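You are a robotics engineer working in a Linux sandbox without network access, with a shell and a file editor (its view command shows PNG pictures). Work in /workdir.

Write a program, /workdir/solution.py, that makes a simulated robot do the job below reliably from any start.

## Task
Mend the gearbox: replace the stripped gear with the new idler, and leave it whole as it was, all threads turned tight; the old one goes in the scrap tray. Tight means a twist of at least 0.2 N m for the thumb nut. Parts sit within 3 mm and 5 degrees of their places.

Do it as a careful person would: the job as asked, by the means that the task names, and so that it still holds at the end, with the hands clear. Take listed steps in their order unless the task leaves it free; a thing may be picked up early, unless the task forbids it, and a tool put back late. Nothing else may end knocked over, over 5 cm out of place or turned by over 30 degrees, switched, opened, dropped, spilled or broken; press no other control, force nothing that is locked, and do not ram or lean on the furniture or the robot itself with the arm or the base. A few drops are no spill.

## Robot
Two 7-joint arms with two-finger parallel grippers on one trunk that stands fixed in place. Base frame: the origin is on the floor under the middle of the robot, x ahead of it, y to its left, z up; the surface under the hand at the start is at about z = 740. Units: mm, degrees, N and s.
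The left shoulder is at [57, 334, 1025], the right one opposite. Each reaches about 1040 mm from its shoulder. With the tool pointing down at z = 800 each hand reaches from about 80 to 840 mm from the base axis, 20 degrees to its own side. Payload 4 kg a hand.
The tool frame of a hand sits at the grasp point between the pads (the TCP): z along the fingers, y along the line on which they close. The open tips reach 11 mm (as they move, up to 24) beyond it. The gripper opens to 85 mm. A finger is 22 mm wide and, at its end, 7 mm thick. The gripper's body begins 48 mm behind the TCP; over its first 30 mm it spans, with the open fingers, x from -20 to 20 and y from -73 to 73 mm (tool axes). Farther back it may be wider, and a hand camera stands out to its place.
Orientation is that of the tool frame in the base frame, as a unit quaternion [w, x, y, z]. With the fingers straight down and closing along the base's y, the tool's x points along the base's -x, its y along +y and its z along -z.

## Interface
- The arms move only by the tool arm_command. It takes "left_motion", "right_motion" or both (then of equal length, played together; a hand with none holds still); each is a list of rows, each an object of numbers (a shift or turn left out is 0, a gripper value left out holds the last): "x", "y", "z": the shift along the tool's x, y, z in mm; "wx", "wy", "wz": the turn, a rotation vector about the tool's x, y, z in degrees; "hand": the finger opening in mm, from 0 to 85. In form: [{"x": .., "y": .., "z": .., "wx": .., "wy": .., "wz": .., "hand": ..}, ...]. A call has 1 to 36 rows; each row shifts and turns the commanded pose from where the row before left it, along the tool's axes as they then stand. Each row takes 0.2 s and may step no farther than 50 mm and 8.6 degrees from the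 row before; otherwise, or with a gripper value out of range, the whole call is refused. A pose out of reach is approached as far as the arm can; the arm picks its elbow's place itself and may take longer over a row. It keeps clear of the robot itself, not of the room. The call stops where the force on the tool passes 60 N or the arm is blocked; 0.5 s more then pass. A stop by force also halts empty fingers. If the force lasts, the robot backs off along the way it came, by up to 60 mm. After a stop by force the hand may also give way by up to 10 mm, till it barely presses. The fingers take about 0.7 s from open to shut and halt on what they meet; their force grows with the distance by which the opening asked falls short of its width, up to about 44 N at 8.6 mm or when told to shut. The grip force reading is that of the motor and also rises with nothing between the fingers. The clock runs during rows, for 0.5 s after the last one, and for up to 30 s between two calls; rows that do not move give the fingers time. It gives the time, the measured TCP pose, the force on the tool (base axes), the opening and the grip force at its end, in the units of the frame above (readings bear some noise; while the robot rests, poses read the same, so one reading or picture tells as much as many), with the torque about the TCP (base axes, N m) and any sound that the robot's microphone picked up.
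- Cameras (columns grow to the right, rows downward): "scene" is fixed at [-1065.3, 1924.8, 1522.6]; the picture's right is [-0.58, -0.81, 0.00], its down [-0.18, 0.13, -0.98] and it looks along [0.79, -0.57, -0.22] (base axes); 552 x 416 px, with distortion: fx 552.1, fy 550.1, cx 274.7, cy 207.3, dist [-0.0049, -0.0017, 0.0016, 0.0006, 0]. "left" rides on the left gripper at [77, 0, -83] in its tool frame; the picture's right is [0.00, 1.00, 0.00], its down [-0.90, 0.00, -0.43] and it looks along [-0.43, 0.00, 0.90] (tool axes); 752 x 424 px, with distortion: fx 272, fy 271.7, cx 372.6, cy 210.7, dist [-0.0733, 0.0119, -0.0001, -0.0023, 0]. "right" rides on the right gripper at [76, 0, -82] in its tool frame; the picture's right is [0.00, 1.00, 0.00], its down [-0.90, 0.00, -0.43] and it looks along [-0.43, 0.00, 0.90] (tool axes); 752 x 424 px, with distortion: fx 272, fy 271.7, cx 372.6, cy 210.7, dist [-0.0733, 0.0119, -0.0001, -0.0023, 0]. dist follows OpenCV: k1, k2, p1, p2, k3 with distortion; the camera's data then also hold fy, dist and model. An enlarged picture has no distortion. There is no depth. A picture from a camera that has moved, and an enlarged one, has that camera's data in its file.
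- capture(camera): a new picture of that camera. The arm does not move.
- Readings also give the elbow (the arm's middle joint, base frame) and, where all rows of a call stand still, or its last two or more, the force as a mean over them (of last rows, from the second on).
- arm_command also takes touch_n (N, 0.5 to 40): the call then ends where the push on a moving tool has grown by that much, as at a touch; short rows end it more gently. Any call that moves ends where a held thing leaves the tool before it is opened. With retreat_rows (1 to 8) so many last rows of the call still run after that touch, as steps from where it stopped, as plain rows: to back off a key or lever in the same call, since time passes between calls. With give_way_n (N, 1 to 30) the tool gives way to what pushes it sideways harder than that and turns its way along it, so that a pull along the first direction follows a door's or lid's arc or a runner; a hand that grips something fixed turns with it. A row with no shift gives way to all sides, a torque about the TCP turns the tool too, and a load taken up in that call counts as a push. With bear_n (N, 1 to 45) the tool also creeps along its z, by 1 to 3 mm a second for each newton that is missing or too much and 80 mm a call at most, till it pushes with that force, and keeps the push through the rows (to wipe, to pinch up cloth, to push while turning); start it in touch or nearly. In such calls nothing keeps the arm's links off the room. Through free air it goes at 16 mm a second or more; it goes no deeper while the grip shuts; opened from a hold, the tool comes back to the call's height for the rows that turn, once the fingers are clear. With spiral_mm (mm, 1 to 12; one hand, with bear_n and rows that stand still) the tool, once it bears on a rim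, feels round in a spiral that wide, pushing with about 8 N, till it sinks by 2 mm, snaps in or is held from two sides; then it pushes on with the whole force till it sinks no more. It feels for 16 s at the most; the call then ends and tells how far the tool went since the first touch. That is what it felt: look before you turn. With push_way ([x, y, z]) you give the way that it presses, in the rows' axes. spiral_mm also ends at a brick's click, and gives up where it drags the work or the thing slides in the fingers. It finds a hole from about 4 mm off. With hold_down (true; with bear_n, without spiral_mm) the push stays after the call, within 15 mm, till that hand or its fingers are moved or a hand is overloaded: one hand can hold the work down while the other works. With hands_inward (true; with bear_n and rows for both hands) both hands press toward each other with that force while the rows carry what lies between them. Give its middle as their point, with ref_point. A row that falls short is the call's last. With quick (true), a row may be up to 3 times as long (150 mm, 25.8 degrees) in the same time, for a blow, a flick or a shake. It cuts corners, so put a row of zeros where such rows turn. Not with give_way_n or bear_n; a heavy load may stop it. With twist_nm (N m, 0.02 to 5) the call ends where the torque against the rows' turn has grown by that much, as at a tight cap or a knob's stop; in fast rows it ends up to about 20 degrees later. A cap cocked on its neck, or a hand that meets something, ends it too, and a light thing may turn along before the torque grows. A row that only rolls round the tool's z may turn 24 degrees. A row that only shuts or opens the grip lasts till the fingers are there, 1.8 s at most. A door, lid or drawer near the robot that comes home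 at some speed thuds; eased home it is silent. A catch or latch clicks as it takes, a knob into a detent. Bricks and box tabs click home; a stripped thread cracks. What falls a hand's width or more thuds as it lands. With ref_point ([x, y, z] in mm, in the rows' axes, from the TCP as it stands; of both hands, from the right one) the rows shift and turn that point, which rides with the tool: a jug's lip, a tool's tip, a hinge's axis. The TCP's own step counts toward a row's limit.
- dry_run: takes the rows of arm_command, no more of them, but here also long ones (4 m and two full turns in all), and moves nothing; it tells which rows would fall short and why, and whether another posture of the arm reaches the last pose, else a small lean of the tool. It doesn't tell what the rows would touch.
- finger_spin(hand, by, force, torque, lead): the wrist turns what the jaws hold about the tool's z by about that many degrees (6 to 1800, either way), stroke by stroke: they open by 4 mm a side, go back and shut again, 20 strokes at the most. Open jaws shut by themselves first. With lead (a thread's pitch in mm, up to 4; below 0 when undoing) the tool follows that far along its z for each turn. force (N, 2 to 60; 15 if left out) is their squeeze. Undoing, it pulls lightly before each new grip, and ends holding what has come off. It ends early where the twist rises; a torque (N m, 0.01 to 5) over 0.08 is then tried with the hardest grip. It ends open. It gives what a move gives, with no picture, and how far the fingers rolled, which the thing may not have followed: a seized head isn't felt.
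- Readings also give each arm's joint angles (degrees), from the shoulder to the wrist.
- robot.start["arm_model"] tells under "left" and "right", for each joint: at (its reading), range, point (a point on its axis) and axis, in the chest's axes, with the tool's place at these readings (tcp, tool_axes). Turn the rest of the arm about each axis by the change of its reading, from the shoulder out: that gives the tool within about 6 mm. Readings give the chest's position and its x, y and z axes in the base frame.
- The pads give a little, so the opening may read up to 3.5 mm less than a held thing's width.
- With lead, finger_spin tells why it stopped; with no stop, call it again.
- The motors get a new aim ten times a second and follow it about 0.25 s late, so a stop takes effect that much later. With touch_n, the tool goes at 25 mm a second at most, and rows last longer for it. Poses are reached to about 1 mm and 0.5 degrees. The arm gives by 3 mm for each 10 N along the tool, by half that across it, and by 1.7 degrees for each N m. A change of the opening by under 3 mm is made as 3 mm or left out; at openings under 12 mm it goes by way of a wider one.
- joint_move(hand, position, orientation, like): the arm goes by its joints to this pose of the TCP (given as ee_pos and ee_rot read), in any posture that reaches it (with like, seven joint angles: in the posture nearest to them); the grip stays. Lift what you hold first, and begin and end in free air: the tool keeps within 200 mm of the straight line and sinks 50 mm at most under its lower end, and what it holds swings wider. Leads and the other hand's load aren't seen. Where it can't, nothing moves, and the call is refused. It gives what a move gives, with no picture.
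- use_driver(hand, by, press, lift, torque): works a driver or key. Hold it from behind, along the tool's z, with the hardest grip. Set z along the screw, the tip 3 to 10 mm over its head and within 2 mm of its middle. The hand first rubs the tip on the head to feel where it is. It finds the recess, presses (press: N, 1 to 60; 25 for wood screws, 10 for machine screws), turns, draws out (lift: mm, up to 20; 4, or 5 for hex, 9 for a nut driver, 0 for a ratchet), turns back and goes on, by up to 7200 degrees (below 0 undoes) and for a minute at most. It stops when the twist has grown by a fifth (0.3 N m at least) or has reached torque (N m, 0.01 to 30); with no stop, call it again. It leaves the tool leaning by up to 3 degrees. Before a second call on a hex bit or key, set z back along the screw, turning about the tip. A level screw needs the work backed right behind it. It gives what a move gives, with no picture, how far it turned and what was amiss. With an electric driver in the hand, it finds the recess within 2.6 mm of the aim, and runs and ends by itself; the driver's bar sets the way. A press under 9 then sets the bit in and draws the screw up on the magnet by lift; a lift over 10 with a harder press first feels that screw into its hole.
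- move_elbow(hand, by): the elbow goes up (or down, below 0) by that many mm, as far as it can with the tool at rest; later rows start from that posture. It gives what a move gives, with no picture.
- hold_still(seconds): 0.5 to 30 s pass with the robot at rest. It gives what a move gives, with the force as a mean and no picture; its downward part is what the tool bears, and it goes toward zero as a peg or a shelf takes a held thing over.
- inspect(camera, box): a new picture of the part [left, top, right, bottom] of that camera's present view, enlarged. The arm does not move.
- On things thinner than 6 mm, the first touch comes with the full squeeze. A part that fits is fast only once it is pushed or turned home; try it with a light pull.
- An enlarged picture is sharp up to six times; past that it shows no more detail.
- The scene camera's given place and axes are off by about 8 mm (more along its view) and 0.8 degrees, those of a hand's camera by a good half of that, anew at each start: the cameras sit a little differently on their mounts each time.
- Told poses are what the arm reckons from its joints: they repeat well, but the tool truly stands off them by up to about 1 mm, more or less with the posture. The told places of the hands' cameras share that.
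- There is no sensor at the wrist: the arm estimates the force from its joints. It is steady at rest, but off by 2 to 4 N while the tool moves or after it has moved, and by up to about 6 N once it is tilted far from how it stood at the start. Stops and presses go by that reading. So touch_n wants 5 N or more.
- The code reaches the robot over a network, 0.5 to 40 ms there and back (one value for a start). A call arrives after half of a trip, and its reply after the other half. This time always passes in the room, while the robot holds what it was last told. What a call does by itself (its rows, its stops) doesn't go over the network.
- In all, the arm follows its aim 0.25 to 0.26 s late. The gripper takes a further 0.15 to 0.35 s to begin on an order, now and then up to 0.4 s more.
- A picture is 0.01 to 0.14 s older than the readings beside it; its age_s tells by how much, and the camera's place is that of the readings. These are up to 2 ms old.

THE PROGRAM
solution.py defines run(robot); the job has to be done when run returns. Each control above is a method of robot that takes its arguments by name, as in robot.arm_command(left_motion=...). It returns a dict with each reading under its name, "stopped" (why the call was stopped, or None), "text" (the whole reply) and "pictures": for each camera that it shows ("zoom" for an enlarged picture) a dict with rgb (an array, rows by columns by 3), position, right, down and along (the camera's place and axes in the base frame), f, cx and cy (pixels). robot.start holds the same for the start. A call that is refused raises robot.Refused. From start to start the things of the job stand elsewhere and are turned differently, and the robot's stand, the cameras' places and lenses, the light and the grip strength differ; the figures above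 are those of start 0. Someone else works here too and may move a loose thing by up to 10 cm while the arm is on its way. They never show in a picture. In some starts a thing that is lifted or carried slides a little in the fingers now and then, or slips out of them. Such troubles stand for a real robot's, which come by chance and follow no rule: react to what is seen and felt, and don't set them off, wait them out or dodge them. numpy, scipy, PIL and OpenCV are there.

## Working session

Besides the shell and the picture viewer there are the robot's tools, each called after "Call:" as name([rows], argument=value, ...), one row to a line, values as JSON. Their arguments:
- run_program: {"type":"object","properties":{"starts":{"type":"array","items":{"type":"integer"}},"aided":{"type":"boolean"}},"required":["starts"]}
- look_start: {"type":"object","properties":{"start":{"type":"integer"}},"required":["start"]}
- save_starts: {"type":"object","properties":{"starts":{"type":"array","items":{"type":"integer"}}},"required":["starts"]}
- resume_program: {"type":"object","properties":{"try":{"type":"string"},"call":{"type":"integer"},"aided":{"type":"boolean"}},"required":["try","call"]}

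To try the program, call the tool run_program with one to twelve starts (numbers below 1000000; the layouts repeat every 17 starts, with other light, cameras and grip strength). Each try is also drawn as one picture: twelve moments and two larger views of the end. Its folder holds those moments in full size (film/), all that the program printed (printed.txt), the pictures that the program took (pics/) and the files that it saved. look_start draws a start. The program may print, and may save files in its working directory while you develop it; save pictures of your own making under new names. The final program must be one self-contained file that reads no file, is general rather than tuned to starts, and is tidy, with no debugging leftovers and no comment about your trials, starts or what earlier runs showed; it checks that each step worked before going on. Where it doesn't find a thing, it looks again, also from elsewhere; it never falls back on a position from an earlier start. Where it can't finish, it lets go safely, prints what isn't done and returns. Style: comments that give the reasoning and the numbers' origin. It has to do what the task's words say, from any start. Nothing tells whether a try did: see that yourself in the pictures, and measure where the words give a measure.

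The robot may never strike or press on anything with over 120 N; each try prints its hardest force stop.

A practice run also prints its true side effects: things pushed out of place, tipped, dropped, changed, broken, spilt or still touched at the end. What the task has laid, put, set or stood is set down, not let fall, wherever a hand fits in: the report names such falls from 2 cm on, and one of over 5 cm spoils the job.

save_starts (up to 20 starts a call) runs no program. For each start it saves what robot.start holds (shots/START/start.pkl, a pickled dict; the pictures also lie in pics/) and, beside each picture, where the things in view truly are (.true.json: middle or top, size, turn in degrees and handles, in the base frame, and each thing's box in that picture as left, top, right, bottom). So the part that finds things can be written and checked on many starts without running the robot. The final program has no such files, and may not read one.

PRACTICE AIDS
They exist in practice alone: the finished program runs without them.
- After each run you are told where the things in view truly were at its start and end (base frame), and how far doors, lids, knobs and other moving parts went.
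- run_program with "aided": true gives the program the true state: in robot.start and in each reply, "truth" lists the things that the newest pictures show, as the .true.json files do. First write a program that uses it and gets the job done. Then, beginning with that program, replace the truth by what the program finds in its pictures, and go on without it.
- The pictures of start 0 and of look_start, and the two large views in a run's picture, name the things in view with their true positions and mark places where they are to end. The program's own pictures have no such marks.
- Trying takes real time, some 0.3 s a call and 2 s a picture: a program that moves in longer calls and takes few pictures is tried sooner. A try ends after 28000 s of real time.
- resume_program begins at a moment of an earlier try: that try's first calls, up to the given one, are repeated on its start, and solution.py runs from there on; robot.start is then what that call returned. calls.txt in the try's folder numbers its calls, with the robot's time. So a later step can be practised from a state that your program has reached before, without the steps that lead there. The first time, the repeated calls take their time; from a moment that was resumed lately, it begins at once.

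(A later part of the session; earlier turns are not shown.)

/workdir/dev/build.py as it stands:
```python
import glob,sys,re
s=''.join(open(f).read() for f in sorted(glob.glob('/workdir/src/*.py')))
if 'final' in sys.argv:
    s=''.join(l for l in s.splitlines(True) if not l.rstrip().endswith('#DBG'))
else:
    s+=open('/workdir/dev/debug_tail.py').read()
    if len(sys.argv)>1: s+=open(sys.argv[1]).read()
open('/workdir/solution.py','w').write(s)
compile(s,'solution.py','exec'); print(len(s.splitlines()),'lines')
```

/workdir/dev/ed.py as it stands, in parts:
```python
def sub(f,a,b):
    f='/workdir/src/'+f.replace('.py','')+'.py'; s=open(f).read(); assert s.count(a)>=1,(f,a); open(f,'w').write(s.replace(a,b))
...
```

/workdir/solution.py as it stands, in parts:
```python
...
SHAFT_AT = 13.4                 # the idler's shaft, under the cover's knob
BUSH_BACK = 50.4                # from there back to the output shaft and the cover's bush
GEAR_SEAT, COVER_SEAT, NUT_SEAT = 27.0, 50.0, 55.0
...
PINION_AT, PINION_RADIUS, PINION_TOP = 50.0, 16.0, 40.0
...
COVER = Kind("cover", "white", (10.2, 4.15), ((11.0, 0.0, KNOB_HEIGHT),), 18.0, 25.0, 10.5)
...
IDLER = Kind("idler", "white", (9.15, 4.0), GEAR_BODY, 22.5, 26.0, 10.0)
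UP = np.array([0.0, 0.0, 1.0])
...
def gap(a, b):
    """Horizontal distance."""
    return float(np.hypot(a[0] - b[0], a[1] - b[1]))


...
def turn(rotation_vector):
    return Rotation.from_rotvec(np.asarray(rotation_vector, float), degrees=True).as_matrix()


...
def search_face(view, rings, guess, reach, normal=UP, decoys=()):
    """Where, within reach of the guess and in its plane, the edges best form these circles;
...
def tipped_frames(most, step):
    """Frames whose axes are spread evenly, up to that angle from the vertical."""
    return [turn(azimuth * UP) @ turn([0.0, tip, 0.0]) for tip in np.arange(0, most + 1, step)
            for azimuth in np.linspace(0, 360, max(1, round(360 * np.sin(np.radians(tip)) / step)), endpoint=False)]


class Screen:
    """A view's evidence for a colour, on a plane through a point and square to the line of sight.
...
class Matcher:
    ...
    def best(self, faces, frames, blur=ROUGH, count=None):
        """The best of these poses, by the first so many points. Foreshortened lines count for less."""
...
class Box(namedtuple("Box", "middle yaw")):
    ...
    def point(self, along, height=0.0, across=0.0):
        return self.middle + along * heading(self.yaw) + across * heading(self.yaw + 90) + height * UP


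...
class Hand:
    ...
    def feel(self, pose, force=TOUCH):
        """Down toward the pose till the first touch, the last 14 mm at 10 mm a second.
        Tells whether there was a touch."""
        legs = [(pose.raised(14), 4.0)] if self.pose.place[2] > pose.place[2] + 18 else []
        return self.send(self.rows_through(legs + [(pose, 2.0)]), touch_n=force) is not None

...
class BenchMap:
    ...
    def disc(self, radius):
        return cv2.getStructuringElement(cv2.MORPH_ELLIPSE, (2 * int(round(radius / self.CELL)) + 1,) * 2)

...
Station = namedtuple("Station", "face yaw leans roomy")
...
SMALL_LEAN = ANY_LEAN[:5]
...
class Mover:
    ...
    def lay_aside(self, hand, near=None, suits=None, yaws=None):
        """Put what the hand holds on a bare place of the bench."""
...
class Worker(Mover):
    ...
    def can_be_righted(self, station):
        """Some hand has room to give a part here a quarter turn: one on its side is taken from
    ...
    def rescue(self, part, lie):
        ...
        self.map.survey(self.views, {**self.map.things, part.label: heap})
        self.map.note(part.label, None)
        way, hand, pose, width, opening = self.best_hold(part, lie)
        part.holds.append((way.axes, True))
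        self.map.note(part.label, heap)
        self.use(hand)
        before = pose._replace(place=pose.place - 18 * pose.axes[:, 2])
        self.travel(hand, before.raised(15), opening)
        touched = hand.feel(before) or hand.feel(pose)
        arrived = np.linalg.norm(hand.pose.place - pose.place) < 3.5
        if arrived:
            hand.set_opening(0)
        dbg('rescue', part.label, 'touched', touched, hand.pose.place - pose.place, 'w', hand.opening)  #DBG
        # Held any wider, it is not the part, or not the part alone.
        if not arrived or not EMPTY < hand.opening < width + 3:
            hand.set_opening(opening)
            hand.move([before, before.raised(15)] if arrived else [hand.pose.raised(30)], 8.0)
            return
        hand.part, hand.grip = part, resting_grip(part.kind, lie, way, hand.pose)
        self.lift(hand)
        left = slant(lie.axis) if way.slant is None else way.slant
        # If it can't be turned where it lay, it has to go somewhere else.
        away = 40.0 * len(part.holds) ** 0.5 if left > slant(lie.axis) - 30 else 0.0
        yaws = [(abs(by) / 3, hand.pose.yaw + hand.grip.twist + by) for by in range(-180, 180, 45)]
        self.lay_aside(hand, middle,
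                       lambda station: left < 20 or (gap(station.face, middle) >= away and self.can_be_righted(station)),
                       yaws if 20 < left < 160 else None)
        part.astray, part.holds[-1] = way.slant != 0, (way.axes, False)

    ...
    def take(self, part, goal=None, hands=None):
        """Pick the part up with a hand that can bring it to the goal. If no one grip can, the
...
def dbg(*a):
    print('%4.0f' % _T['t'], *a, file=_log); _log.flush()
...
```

```bash
cd /workdir && cat src/60_job.py; cat dev/debug_tail.py
```

```text
# ---------------------------------------------------------------------------- the job
class Job(Worker):
    CLEAR_MATCH = 3.6           # a gearbox in plain view scores 4 to 5, other things under 3
    STROKE_MOST = 264.0         # eleven rows of rolling
    LOOSE_OPENING = NUT.width + 8
    SEATED = 3.0                # heights are good to 1.5 mm; a part that is caught stands 6 mm high or more
    MESHED = GEAR_FACE - 3      # any lower, and the idler's teeth are between its neighbours'

    def __init__(self, robot):
        super().__init__(robot)
        self.cover = self.old_gear = self.idler = None
        self.nuts, self.seated = {}, {}
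        self.mesh_phase = None

    def steps(self):
        first, second = STUD_AT
        return [
            ("find the gearbox and calibrate the cameras", self.survey),
            ("take the first thumb nut off", lambda: self.take_nut_off(first)),
            ("take the second thumb nut off", lambda: self.take_nut_off(second)),
            ("take the cover off", self.take_cover_off),
            ("put the stripped gear in the scrap tray", self.scrap_old_gear),
            ("fit the new idler", self.fit_idler),
            ("put the cover back", self.fit_cover),
            ("screw the first thumb nut tight", lambda: self.fit_nut(first)),
            ("screw the second thumb nut tight", lambda: self.fit_nut(second)),
            ("check the result and take the hands away", self.finish),
        ]

    # ---- getting to know the bench
    def survey(self):
        for hand in self.hands:
            hand.move([hand.pose.at_least(HIGH)], 30.0)
            if hand.is_contorted():
                hand.take_usual_posture()
        self.find_gearbox()
        self.update_map()
        for hand in self.hands[::-1]:
            self.calibrate(hand)
        self.box = self.hands[0].box
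        self.update_map()
        self.list_parts()

    def find_gearbox(self):
        lookouts = [(hand, x, y, roll) for x, y, roll in ((450, 60, 60), (450, 380, 20), (560, 220, 200))
                    for hand in self.hands]
        while True:
            self.box, score = match_gearbox(self.views)
            dbg('gearbox', self.box, score)  #DBG
            if score > self.CLEAR_MATCH:
                return
            if not lookouts:
                raise Failed("no gearbox is to be seen")
            hand, x, y, roll = lookouts.pop(0)
            self.use(hand)
            place = np.array([x, y * hand.side, HIGH])
            self.travel(hand, Pose(place, hand.yaw_at(place, roll), np.zeros(3)))
            self.views.append(hand.look())

    def update_map(self):
        things = {"gearbox": Footprint(self.box.middle, self.box.yaw, BOX_HALF, GEAR_SEAT + 3),
                  "gearbox top": Footprint(self.box.middle, self.box.yaw, COVER_HALF, NUT_SEAT + NUT.height)}
        self.map.survey(self.views, things)
        tray, share = match_tray(self.views, self.map.points, self.map.top)
        dbg('tray', tray, share)  #DBG
        if share > 0.5:
            self.tray = things["tray"] = tray
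        for place, _ in round_patches(self.views, "white", 24, BENCH_Z + GEAR_FACE, self.map.points):
            if self.map.top[self.map.cells(place)] and self.map.is_low(place):
                things["idler"] = Footprint(place, 0.0, (IDLER.radius,) * 2, IDLER.height)
                break
        dbg('idler', things.get('idler'))  #DBG
        self.map.survey(self.views, things)
        dbg_map(self)  #DBG

    def calibrate(self, hand):
        """Look at the nuts and the knob from all sides. Rolling the wrist shows how the camera
        sits beside the tool's axis, leaning it how far the camera is behind the fingertips."""
        self.use(hand)
        along = min(STUD_AT, key=lambda a: gap(self.box.point(a), hand.shoulder))
        focus, box, sightings, views = self.box.point(0.5 * along), self.box, [], []
        overview = self.viewpoint(hand, focus, 10, 0.0, HIGH - BENCH_Z)
        if overview is not None:
            self.travel(hand, overview, 85.0)
            self.views.append(hand.look())
            self.update_map()
        for stances in (((10, 0), (100, -20), (100, 0), (190, 0), (280, -20), (280, 0)),
                        ((235, 0), (145, -15), (145, 0), (55, 0), (10, 20))):
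            for roll, lean in stances:
                pose = self.viewpoint(hand, focus, roll, lean)
                if pose is None:
                    continue
                self.travel(hand, pose, 85.0)
                views.append(hand.look())
                sightings += sight_marks(views[-1], box, 28.0 if len(views) < 4 else 12.0)
                if len(sightings) > 1:
                    box, _ = adjust(hand.eye, box, sightings)
            # Now that the places are known, find every face again, close to where it belongs.
            sightings = [s for view in views for s in sight_marks(view, box, 3.0)]
            if len(sightings) < 2:
                continue
            box, misses = adjust(hand.eye, box, sightings)
            good = [s for s, miss in zip(sightings, misses) if miss < 0.6]
            dbg('calibrated', hand.name, hand.eye.error, box, len(views), misses.round(1))  #DBG
            dbg_save('cal_' + hand.name, (views, box))  #DBG
            if len(good) >= 8 and len({id(s[0]) for s in good}) >= 4:
                hand.box, _ = adjust(hand.eye, box, good)
                self.box = hand.box
                self.views += views
                return
        raise Failed(f"the {hand.name} camera couldn't be calibrated on the gearbox")

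    def list_parts(self):
        box = self.box
        self.nuts = {along: Part(NUT, f"thumb nut {k + 1}", box.point(along, NUT_SEAT + NUT.height))
                     for k, along in enumerate(STUD_AT)}
        self.cover = Part(COVER, "cover", box.point(SHAFT_AT, COVER_SEAT + COVER.height), box.yaw)
        self.old_gear = Part(OLD_GEAR, "stripped gear", box.point(SHAFT_AT, GEAR_SEAT + OLD_GEAR.height))
        self.idler, seen = Part(IDLER, "idler", self.old_gear.seat), self.map.things.get("idler")
        self.idler.face = at_height(seen.middle if seen else box.middle, box.middle[2] + IDLER.height)
        self.parts = [*self.nuts.values(), self.cover, self.old_gear, self.idler]
        # Nothing is taken apart before the new gear has been seen.
        if seen is None:
            self.idler.astray = True
            self.approach(self.idler, None, None)
            self.map.note(self.idler.label, self.idler.footprint())
        self.clutter = self.map.unknown & ~self.map.covered(self.idler.footprint(), 25.0)
        # The cover needs the most room, so its place is booked before the nuts get theirs.
        plan = self.plan(COVER, [self.station_of(self.cover)])
        if plan is None:
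            raise Failed("the cover is out of reach")
        station = self.free_station(self.cover, plan[0], plan[1], toward_robot(self.cover.face),
                                    self.leads_to(COVER, self.cover_station(self.box)))
        self.map.note(self.cover.label, Part(COVER, "", station.face, station.yaw).footprint())

    def cover_station(self, box):
        return Station(box.point(SHAFT_AT, COVER_SEAT + COVER.height), box.yaw, SMALL_LEAN, True)

    # ---- threads
    def nut_hand(self, along):
        face = self.box.point(along)
        return min(self.hands, key=lambda hand: gap(face, hand.shoulder))

    def stroke_yaws(self, hand, face):
        """The widest range of yaw through which the hand can turn above a stud."""
        grip, yaws = planned_grip(NUT, 0), hand.yaws(face, 6.0)
        strains = np.array([self.strain(hand, grip.pose(face, yaw), hover=25.0) for yaw in yaws])
        if np.isfinite(strains.min()):
            for allowed in (4.0, 7.0, 20.0):
                runs, count = ndimage.label(strains < strains.min() + allowed)
                run = max((yaws[runs == k + 1] for k in range(count)), key=len)
                if run[-1] - run[0] >= (150 if allowed < 20 else 60):
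                    spare = max(0.0, run[-1] - run[0] - self.STROKE_MOST) / 2
                    return run[0] + spare, run[-1] - spare
        raise Failed("the hand has no room to turn a thumb nut")

    def stand_over_nut(self, hand, along, rise, yaw):
        """Put the open fingers round the nut, with the tool on the stud's axis."""
        pose = planned_grip(NUT, 0).pose(hand.box.point(along, NUT_SEAT + NUT.height + rise), yaw)
        now = hand.pose
        if gap(now.place, pose.place) > 5 or abs(now.yaw - yaw) > 10 or now.place[2] > pose.place[2] + 10:
            self.travel(hand, pose.raised(28), NUT.width + 14)
            hand.move([pose.raised(NUT.depth + 6)], 8.0)
            if hand.feel(pose) and hand.pose.place[2] > pose.place[2] + 3:
                raise Mishap("the fingers met something over the nut")
        hand.move([pose], 4.0)

    def nut_rise(self, hand, along):
        """How high the nut between the open fingers stands over its seat. Its size tells that,
        and so does its place in the picture, since it is on the stud's axis."""
        seat = hand.box.point(along, NUT_SEAT + NUT.height)
        guess = at_height(seat, hand.pose.to_world(planned_grip(NUT, 0).face)[2])
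        view = hand.zoom(guess, 26.0)
        face = find_face(view, NUT.rings, guess, 4.0, 3, (0.0, 4.0, -4.0))
        if face.quality < 0.5 or gap(face.centre, seat) > 3:
            raise Mishap("the nut is not to be seen on its stud")
        place = view.camera()[0]
        ray = face.centre - place
        on_axis = place[2] + ray[2] * (ray[:2] @ (seat - place)[:2]) / (ray[:2] @ ray[:2])
        dbg('nut rise %.2f' % ((on_axis + face.centre[2]) / 2 - seat[2]), 'by size', face.centre - seat, 'q %.2f' % face.quality)  #DBG
        return float((on_axis + face.centre[2]) / 2 - seat[2])

    def stroke(self, hand, yaw):
        """Shut on the nut and turn it till the tool has this yaw, following the thread."""
        stopped = hand.send([{"hand": 0.0}] + roll_rows(yaw - hand.pose.yaw, THREAD_PITCH))
        dbg('stroke', hand.pose.place, 'yaw %.0f' % hand.pose.yaw, 'w', hand.opening, hand.readings[hand.name + '_wrist_force'], hand.readings[hand.name + '_wrist_torque'][2], stopped or '')  #DBG
        if stopped or abs(hand.opening - NUT.width) > 3.5:
            raise Mishap(f"the nut wasn't turned ({stopped or 'it is not between the fingers'})")

    def wind_back(self, hand, yaw):
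        stopped = hand.send([{"hand": self.LOOSE_OPENING}] + roll_rows(yaw - hand.pose.yaw))
        if stopped:
            raise Mishap(f"turning the open hand back was cut short ({stopped})")

    def comes_up(self, hand):
        """A light pull: 4 mm up is 13 N on the arm's springs. Tells whether the nut follows."""
        before = hand.pose.place[2]
        hand.send([{"z": -2.0}] * 2 + [{}] * 2)
        dbg('pull %.1f' % (hand.pose.place[2] - before))  #DBG
        if hand.pose.place[2] - before > 2.2:
            return True
        hand.send([{"z": 2.0}] * 2)
        return False

    def is_on_stud(self, nut):
        self.recover(nut)
        return nut.is_over_seat()

    def take_nut_off(self, along):
        nut, hand = self.nuts[along], self.nut_hand(along)
        if self.is_on_stud(nut):
            self.unscrew(hand, along)
        else:
            hand = self.take(nut)
        self.lay_aside_for(hand, Station(hand.box.point(along, NUT_SEAT + NUT.height), None, (0,), True))

    def unscrew(self, hand, along):
        """Turn the nut up its thread, stroke by stroke, and end holding it."""
        nut, seat = self.nuts[along], hand.box.point(along, NUT_SEAT + NUT.height)
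        low, high = self.stroke_yaws(hand, seat)
        self.use(hand)
        self.stand_over_nut(hand, along, 0.0, low)
        rise = self.nut_rise(hand, along)
        self.seated.setdefault(along, rise)
        rise -= self.seated[along]
        while rise < THREAD_LENGTH + 2:
            self.stroke(hand, high)
            rise += THREAD_PITCH * (high - low) / 360
            if rise > THREAD_LENGTH and self.comes_up(hand):
                hand.part, hand.grip = nut, planned_grip(NUT, 0)
                self.lift(hand)
                return
            self.wind_back(hand, low)
            self.stand_over_nut(hand, along, min(rise, THREAD_LENGTH), low)
        raise Mishap(f"{nut.label} is still on its thread")

    def fit_nut(self, along):
        nut, hand = self.nuts[along], self.nut_hand(along)
        seat = hand.box.point(along, NUT_SEAT + NUT.height)
        low, high = self.stroke_yaws(hand, seat)
        if not self.is_on_stud(nut):
            self.take(nut, Station(seat, None, (0,), True), [hand])
            self.start_thread(hand, along, low, high)
        self.tighten(hand, along, low, high)

    def start_thread(self, hand, along, low, high):
        """Lower the nut onto the stud and turn it about its own axis till a pull shows it fast."""
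        nut, start = hand.part, hand.box.point(along, NUT_SEAT + NUT.height + THREAD_LENGTH)
        self.lower_onto(hand, start, lambda grip: high, STUD_TOP - NUT_SEAT - THREAD_LENGTH)
        # 1.5 mm on the arm's springs is a push of 5 N, which keeps the threads in touch.
        face = hand.pose.to_world(hand.grip.face) - 1.5 * UP
        drop = THREAD_PITCH * (high - low) / 360
        stopped = hand.move([hand.grip.pose(face - share * drop * UP, high + share * (low - high))
                             for share in np.linspace(0, 1, int((high - low) / 8) + 1)], 2.0)
        hand.send([{"z": -1.5}])
        if stopped or self.comes_up(hand):
            self.lift(hand)
            raise Mishap(f"{nut.label} didn't take the thread")
        hand.part, nut.face = None, start - drop * UP
        self.wind_back(hand, high)

    def tighten(self, hand, along, low, high):
        """Turn the nut down till the fingers, with their whole force, slip on it. That takes
        0.3 to 0.5 N m, more than the 0.2 asked for and too little to harm the thread.
        The arm's torque estimate is too coarse to show this, so the camera does: the nut is as
        low as it was at first, and further turning doesn't lower it. Heights repeat to about
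        0.15 mm, so they are compared over more than a millimetre of thread."""
        nut, seat = self.nuts[along], hand.box.point(along, NUT_SEAT + NUT.height)
        drop = THREAD_PITCH * (high - low) / 360
        self.use(hand)
        self.stand_over_nut(hand, along, nut.face[2] - seat[2], high)
        rise = self.nut_rise(hand, along) - self.seated[along]
        for _ in range(TRIES):
            strokes = max(int(round(rise / drop)), int(np.ceil(1.1 / drop)))
            for done in range(1, strokes + 1):
                self.stroke(hand, low)
                self.wind_back(hand, high)
                self.stand_over_nut(hand, along, max(rise - done * drop, drop / 2), high)
            before, rise = rise, self.nut_rise(hand, along) - self.seated[along]
            nut.face = seat + max(rise, 0.0) * UP
            if before - rise < strokes * drop / 2 and before < 2:
                if rise > 1.2:
                    break
                hand.move([hand.pose.raised(NUT.depth + 14)], 8.0)
                return
        raise Failed(f"{nut.label} doesn't go down to its seat")

    # ---- fitting parts on pins
    def lower_onto(self, hand, seat, yaw_for, entry):
        """Lower the held part over its pins till its face is at the seat; entry is how far above
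        the seat it meets them. The chamfers catch it from about 1.5 mm off. If it lands on the
        pins, it is measured again and then tried a little to each side."""
        part = hand.part
        for shift in ((0, 0), (0, 0), (1.5, 0), (-1.5, 0), (0, 1.5), (0, -1.5)):
            self.travel(hand, hand.grip.pose(seat, yaw_for(hand.grip)).raised(entry + 12))
            if not self.check_grip(hand) or np.linalg.norm(hand.grip.tilt) > 12:
                break
            pose = hand.grip.pose(seat + [*shift, 0], yaw_for(hand.grip))
            # Two short legs: the second takes out what the joints' friction left of the first.
            hand.move([pose.raised(entry + 8)], 6.0)
            hand.move([pose.raised(entry + 4)], 4.0)
            for force in (TOUCH, NUDGE, NUDGE):
                off = hand.pose.place - pose.place  #DBG
                hand.feel(hand.pose._replace(place=at_height(hand.pose.place, pose.place[2] - 6)), force)
                above = hand.pose.place[2] - pose.place[2]
                dbg('lowered', part.label, force, 'above %.1f' % above, 'off before', off[:2], 'after', (hand.pose.place - pose.place)[:2], 'yaw off %.1f' % (hand.pose.yaw - pose.yaw))  #DBG
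                if part.kind is IDLER and self.MESHED < above < entry - 10:
                    above = self.mesh(hand, seat, pose)
                if above < self.SEATED:
                    return
            self.lift(hand)
        raise Mishap(f"the {part.label} doesn't go down to its seat")

    def mesh(self, hand, seat, pose):
        """The idler rests on the other gears' teeth: turn it to and fro under a light push till
        the teeth find their gaps. Gives how far it is still above the seat."""
        for by in (4, 8, -4, -8, 12, -12, 20, -20):
            height = hand.pose.place[2] - pose.place[2]
            hand.move([hand.grip.pose(seat, pose.yaw + by).raised(height - 1.0)], 2.0)
            hand.feel(hand.grip.pose(seat, pose.yaw + by).raised(-4))
            above = hand.pose.place[2] - pose.place[2]
            dbg('mesh', by, 'above %.1f' % above)  #DBG
            if above < self.MESHED:
                break
        return above

    def leave_seated(self, hand, seat):
        """Let go, and see that the part stays where it belongs."""
        part = hand.part
        self.release(hand)
        part.face = seat
        if not (self.examine(hand, part) and gap(part.face, seat) < 2.5 and abs(part.face[2] - seat[2]) < 3.5):
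            raise Mishap(f"the {part.label} is not on its seat")

    # ---- cover and gears
    def take_cover_off(self):
        hand = self.take(self.cover)
        self.lay_aside_for(hand, self.cover_station(hand.box))

    def find_tray(self, views):
        """Bring the tray's place up to date. Tells whether it is still where it was thought to be.
        The fingers and what they hold may hide half of it."""
        last = self.tray
        tray, share = match_tray(views, self.map.points, self.map.top) if views else (None, 0.0)
        dbg('tray', tray, share)  #DBG
        if share < 0.35:
            self.tray = None
            raise Mishap("the scrap tray is not to be seen")
        self.tray = tray
        self.map.note("tray", tray)
        return last is not None and gap(tray.middle, last.middle) < 12

    def tray_station(self):
        face = at_height(self.tray.middle, self.box.middle[2] + TRAY_FLOOR + OLD_GEAR.height)
        return Station(face, None, ANY_LEAN[:9], True)

    def scrap_old_gear(self):
        gear = self.old_gear
        if gear.astray:
            # If it has slipped into the tray, any way up will do.
            body = np.vstack(self.search(gear, None).shapes(OLD_GEAR))
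            self.find_tray(self.views_of(body.mean(0)) + self.views_of(self.box.middle, (20,), 300.0))
            if self.tray.beyond(body.mean(0)) < -12 and body[:, 2].min() < BENCH_Z + TRAY_FLOOR + 5:
                return
        if self.tray is None:
            self.find_tray(self.views_of(self.box.middle, (20, 110, 200), 300.0))
        if self.mesh_phase is None:
            # Its teeth show how the new gear's have to stand to mesh with both neighbours.
            self.approach(gear, self.tray_station(), None)
            self.mesh_phase = gear.yaw
        hand = self.take(gear, self.tray_station())
        for _ in range(TRIES):
            pose = self.best_pose(hand, hand.grip, self.tray_station())[1]
            if pose is None:
                break
            self.travel(hand, pose.raised(40))
            if self.find_tray([hand.look()]) and self.set_down(hand, self.tray_station()):
                hand.move([hand.pose.raised(20)], 10.0, 60.0)
                self.find_tray([hand.look()])
                if self.examine(hand, gear) and self.tray.beyond(gear.face) < -10:
                    return
                gear.astray = True
                break
        raise Mishap("the stripped gear isn't in the tray")

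    def fit_idler(self):
        seat_for = lambda box: box.point(SHAFT_AT, GEAR_SEAT + IDLER.height)
        hand = self.take(self.idler, Station(seat_for(self.box), None, SMALL_LEAN, True))
        seat = seat_for(hand.box)
        station = Station(seat, self.mesh_phase, SMALL_LEAN, True)
        pose = self.best_pose(hand, hand.grip, station, 360 / TEETH)[1]
        if pose is None:
            raise Mishap("the idler's shaft is out of reach with this grip")
        self.lower_onto(hand, seat, lambda grip: pose.yaw + wrap(self.mesh_phase - grip.twist - pose.yaw, 360 / TEETH),
                        SHAFT_TOP - GEAR_SEAT)
        self.leave_seated(hand, seat)

    def fit_cover(self):
        hand = self.take(self.cover, self.cover_station(self.box))
        station = self.cover_station(hand.box)
        pose = self.best_pose(hand, hand.grip, station)[1]
        if pose is None:
            raise Mishap("the cover's place is out of reach with this grip")
        self.lower_onto(hand, station.face, lambda grip: pose.yaw + wrap(station.yaw - grip.twist - pose.yaw),
                        STUD_TOP - COVER_SEAT)
        self.leave_seated(hand, station.face)

    def finish(self):
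        for hand in self.hands:
            self.park(hand)

    # ---- running the steps
    def persist(self, step):
        """Do a step, and after a mishap free the hands and do it again. A slip is nobody's
        mistake and is less likely to recur the same way, so it counts for less."""
        setbacks = 0.0
        while setbacks < TRIES:
            try:
                return step()
            except Mishap as mishap:
                print(f"Trying again: {mishap}.")
                dbg('MISHAP', mishap)  #DBG
                setbacks += 0.25 if isinstance(mishap, Slip) else 1.0
                self.free_hands()
        raise Failed("it went wrong too often")

    def free_hands(self):
        for hand in self.hands:
            if hand.part is not None:
                try:
                    self.lay_aside(hand)
                except Mishap as mishap:
                    print(f"While setting it down: {mishap}.")
            if hand.part is None and hand.pose.place[2] < BENCH_Z + 110:
                if hand.opening > EMPTY:
                    hand.set_opening(max(hand.opening, self.LOOSE_OPENING))
                hand.move([hand.pose.raised(30)], 8.0)

    def give_up(self):
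        """Leave nothing in the hands and nothing touched, as far as that can be done."""
        def let_go():
            for hand in self.hands:
                if hand.part is not None:
                    hand.feel(hand.pose.raised(-120))
                    self.release(hand)

        for action in (self.free_hands, let_go, *(lambda h=hand: self.park(h) for hand in self.hands)):
            try:
                action()
            except (Failed, Mishap, self.hands[0].robot.Refused) as trouble:
                print(f"While clearing up: {trouble}.")


def run(robot):
    job = Job(robot)
    steps = job.steps()
    for number, (name, step) in enumerate(steps):
        try:
            dbg('=====', name)  #DBG
            job.persist(step)
        except Exception as trouble:    # whatever it is, the hands must be left safe
            dbg(traceback.format_exc())  #DBG
            print(f"Stopped: {trouble}. Not done: " + "; ".join(name for name, _ in steps[number:]) + ".")
            job.give_up()
            return
    print("Done: the new idler is in, the gearbox is closed and tight, the stripped gear is in the tray.")


# ======================================================================== development only
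import pickle, time, traceback
np.set_printoptions(suppress=True, precision=2, linewidth=220)
_T = {'t': 0.0}
_log = open('log.txt', 'w')
def dbg(*a):
    print('%4.0f' % _T['t'], *a, file=_log); _log.flush()
def dbg_save(name, obj):
    views, box = obj
    pickle.dump(([v.picture for v in views], views[0].eye.error, views[0].eye.bench_tint, tuple(box)), open(name + '.pkl', 'wb'))
def dbg_map(job):
    m = job.map
    h = m.ground.copy()
    im = np.zeros(h.shape + (3,), np.uint8)
    im[m.top > 0] = (60, 60, 60); im[m.bare] = (60, 140, 60)
    im[h > 0] = np.stack([h * 0 + 255, 255 - h * 0.9, h * 0.9], -1)[h > 0].astype(np.uint8)
    for p in m.things.values(): im[m.covered(p)] = im[m.covered(p)] // 2 + np.array([0, 0, 120], np.uint8)
    cv2.imwrite('map.png', cv2.resize(im[::-1, ::-1], None, fx=2, fy=2, interpolation=cv2.INTER_NEAREST))
_view_init = View.__init__
def _init(self, picture, eye):
    _view_init(self, picture, eye); self.picture = picture
View.__init__ = _init
class Spy:
    def __init__(s, robot):
        s._r = robot; s.start = robot.start; s.Refused = robot.Refused; s.replies = []; s.npic = 0
    def __getattr__(s, name):
        def call(**kw):
            r = getattr(s._r, name)(**kw)
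            _T['t'] = r.get('time', _T['t'])
            s.replies.append((name, kw, r))
            extra = [x for x in r['text'].split('\n') if not x.startswith(('left_', 'right_', 'chest', 'time', 'left joints', 'right joints'))]
            if name == 'arm_command':
                extra = [x for x in extra if 'changed by as much' not in x]
                if extra: dbg('   call', len(s.replies), extra)
            elif name in ('capture', 'inspect'):
                dbg('   pic call', len(s.replies), name)
            return r
        return call
_run = run
def run(robot):
    spy = Spy(robot)
    t0 = time.process_time()
    try:
        _run(spy)
    except Exception:
        print(traceback.format_exc()[-900:])
    print('time', _T['t'], 'calls', len(spy.replies), 'cpu %.0f' % (time.process_time() - t0))
    reps = []
    for name, kw, r in spy.replies:
        r = dict(r)
        if 'pictures' in r: r['pictures'] = {k: dict(v, rgb=cv2.imencode('.png', v['rgb'])[1]) for k, v in r['pictures'].items()}
        reps.append((name, kw, r))
    pickle.dump((dict(robot.start), reps), open('replies.pkl', 'wb'))
_LIES = []
def dbg_lie(job, hand, part, guess, views, lie):
    middle = lie.face - lie.axis * part.kind.height / 2
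    truth = hand.robot.replies[-1][2].get('truth') or []
    name = {'cover': 'gearbox cover'}.get(part.kind.name, part.kind.name)
    if part.kind is COVER: middle = middle - SHAFT_AT * lie.frame[:, 0]
    near = sorted((t for t in truth if t['name'] == name), key=lambda t: gap(t['centre'], middle))[:1]
    t = near[0] if near else None
    dbg('LIE', len(_LIES), part.label, middle.round(1), 'slant %.0f az %.0f q %.2f' % (slant(lie.axis), bearing(lie.axis), lie.quality), ('| err %s tilt %s' % ((middle - t['centre']).round(0), t['tilt'])) if t else '')
    wipe = [np.array(s) for o in job.parts if o is not part and not o.astray for s in o.shapes()[:len(o.kind.body)]]
    _LIES.append(dict(kind=part.kind.name, guess=guess, pics=[dict(v.picture, rgb=cv2.imencode('.png', v.rgb)[1]) for v in views], err=hand.eye.error, tint=hand.eye.bench_tint, bench=hand.bench, box=tuple(job.box), wipe=wipe, truth=t, lie=tuple(lie)))
    pickle.dump(_LIES, open('lies.pkl', 'wb'))
```

```bash
cd /workdir && cp -r src dev/src_v6 && python3 dev/build.py final && awk 'length>120 {print FILENAME": "FNR": "length": "$0}' solution.py; grep -n "dbg\|DBG\|truth\|traceback" solution.py; python3 -m pyflakes solution.py 2>&1 | head; python3 -m pycodestyle --max-line-length=120 solution.py 2>&1 | head; cat dev/ed.py
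```

```text
2175 lines
solution.py: 408: 122:     screens = [Screen(view, kind.colour, pivot, 1.3 * max(reach) + kind.radius + 8, max(0.4, step / 2)) for view in views]
solution.py: 566: 126:     starts = [matcher.best(guess + sight * height / (sight @ normal) + grid, np.array([frame @ turn(phase * UP)] * len(grid)))
solution.py: 577: 133:     starts = [(*search_face(view, COVER.rings, guess + sight * (bench + height - guess[2]) / sight[2], 70.0, normal, decoys), normal)
solution.py: 740: 125:         score = share + cv2.filter2D(bench - red, -1, outer / inner.sum() / 2) - cv2.filter2D(bench, -1, inner / inner.sum())
solution.py: 1049: 125:         paper = cv2.morphologyEx((white & hidden & (self.top > 0)).astype(np.uint8), cv2.MORPH_CLOSE, self.disc(30)) & hidden
solution.py: 1539: 122:             hubs = [hand.box.point(SHAFT_AT - BUSH_BACK, GEAR_SEAT + IDLER.height), hand.box.point(PINION_AT, PINION_TOP)]
solution.py: 1637: 121:                        lambda station: left < 20 or (gap(station.face, middle) >= away and self.can_be_righted(station)),
python3.13: No module named pyflakes
python3.13: No module named pycodestyle
def sub(f,a,b):
    f='/workdir/src/'+f.replace('.py','')+'.py'; s=open(f).read(); assert s.count(a)>=1,(f,a); open(f,'w').write(s.replace(a,b))
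def between(f,a,z,b):
    f='/workdir/src/'+f.replace('.py','')+'.py'; s=open(f).read(); i=s.index(a); j=s.index(z,i) if z else len(s); open(f,'w').write(s[:i]+b+s[j:])
```

```bash
cd /workdir && python3 - <<'E'
import ast,re,collections
s=open('solution.py').read()
t=ast.parse(s)
names=collections.Counter(re.findall(r'[A-Za-z_]\w*',s))
defs=set()
for n in ast.walk(t):
    if isinstance(n,(ast.FunctionDef,ast.ClassDef)): defs.add(n.name)
    if isinstance(n,ast.Name) and isinstance(n.ctx,ast.Store): defs.add(n.id)
    if isinstance(n,ast.Attribute) and isinstance(n.ctx,ast.Store): defs.add(n.attr)
print([d for d in defs if names[d]<2])
# unused locals
for f in ast.walk(t):
    if isinstance(f,ast.FunctionDef):
        st={n.id for n in ast.walk(f) if isinstance(n,ast.Name) and isinstance(n.ctx,ast.Store)}|{a.arg for a in f.args.args}
        ld={n.id for n in ast.walk(f) if isinstance(n,ast.Name) and isinstance(n.ctx,ast.Load)}
        u=st-ld-{'_','self'}
        if u: print(f.name,u)
E
```

```text
[]
rescue {'touched'}
```

```bash
cd /workdir && python3 - <<'E'
exec(open('dev/ed.py').read())
sub('15_lie','''    screens = [Screen(view, kind.colour, pivot, 1.3 * max(reach) + kind.radius + 8, max(0.4, step / 2)) for view in views]
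''','''    extent = 1.3 * max(reach) + kind.radius + 8
    screens = [Screen(view, kind.colour, pivot, extent, max(0.4, step / 2)) for view in views]
''')
sub('15_lie','''    starts = [matcher.best(guess + sight * height / (sight @ normal) + grid, np.array([frame @ turn(phase * UP)] * len(grid)))
''','''    starts = [matcher.best(guess + sight * height / (sight @ normal) + grid,
                           np.array([frame @ turn(phase * UP)] * len(grid)))
''')
sub('15_lie','''    starts = [(*search_face(view, COVER.rings, guess + sight * (bench + height - guess[2]) / sight[2], 70.0, normal, decoys), normal)
              for height in (20, 45, 70) for normal in np.array(tipped_frames(66, 22))[..., 2]
''','''    places = [guess + sight * (bench + height - guess[2]) / sight[2] for height in (20, 45, 70)]
    starts = [(*search_face(view, COVER.rings, place, 70.0, normal, decoys), normal)
              for place in places for normal in np.array(tipped_frames(66, 22))[..., 2]
''')
sub('20_box','''        score = share + cv2.filter2D(bench - red, -1, outer / inner.sum() / 2) - cv2.filter2D(bench, -1, inner / inner.sum())
''','''        score = (share + cv2.filter2D(bench - red, -1, outer / inner.sum() / 2)
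                 - cv2.filter2D(bench, -1, inner / inner.sum()))
''')
sub('40_map','''        paper = cv2.morphologyEx((white & hidden & (self.top > 0)).astype(np.uint8), cv2.MORPH_CLOSE, self.disc(30)) & hidden
''','''        # Broad white areas are leaflets; closing fills in their print.
        paper = (white & hidden & (self.top > 0)).astype(np.uint8)
        paper = cv2.morphologyEx(paper, cv2.MORPH_CLOSE, self.disc(30)) & hidden
''')
sub('55_rescue','''            hubs = [hand.box.point(SHAFT_AT - BUSH_BACK, GEAR_SEAT + IDLER.height), hand.box.point(PINION_AT, PINION_TOP)]
''','''            hubs = [hand.box.point(SHAFT_AT - BUSH_BACK, GEAR_SEAT + IDLER.height),
                    hand.box.point(PINION_AT, PINION_TOP)]
''')
sub('55_rescue','''        self.lay_aside(hand, middle,
                       lambda station: left < 20 or (gap(station.face, middle) >= away and self.can_be_righted(station)),
                       yaws if 20 < left < 160 else None)
''','''
        def suits(station):
            return left < 20 or (gap(station.face, middle) >= away and self.can_be_righted(station))

        self.lay_aside(hand, middle, suits, yaws if 20 < left < 160 else None)
''')
sub('55_rescue','''        touched = hand.feel(before) or hand.feel(pose)
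''','''        if not hand.feel(before):
            hand.feel(pose)
''')
sub('55_rescue',"""dbg('rescue', part.label, 'touched', touched, hand""","""dbg('rescue', part.label, hand""")
sub('60_job','''        seat_for = lambda box: box.point(SHAFT_AT, GEAR_SEAT + IDLER.height)
        hand = self.take(self.idler, Station(seat_for(self.box), None, SMALL_LEAN, True))
        seat = seat_for(hand.box)
''','''        hand = self.take(self.idler, Station(self.idler.seat, None, SMALL_LEAN, True))
        seat = hand.box.point(SHAFT_AT, GEAR_SEAT + IDLER.height)
''')
sub('60_job','''"check the result and take the hands away"''','''"take the hands away"''')
E
grep -n "self.box = \|\.seat" src/60_job.py | head -20
python3 dev/build.py final && awk 'length>120 {print FILENAME": "FNR": "length": "$0}' solution.py; python3 dev/build.py
```

```text
12:        self.nuts, self.seated = {}, {}
40:        self.box = self.hands[0].box
108:                self.box = hand.box
119:        self.idler, seen = Part(IDLER, "idler", self.old_gear.seat), self.map.things.get("idler")
224:        self.seated.setdefault(along, rise)
225:        rise -= self.seated[along]
272:        rise = self.nut_rise(hand, along) - self.seated[along]
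279:            before, rise = rise, self.nut_rise(hand, along) - self.seated[along]
387:        hand = self.take(self.idler, Station(self.idler.seat, None, SMALL_LEAN, True))
2184 lines
2278 lines
```

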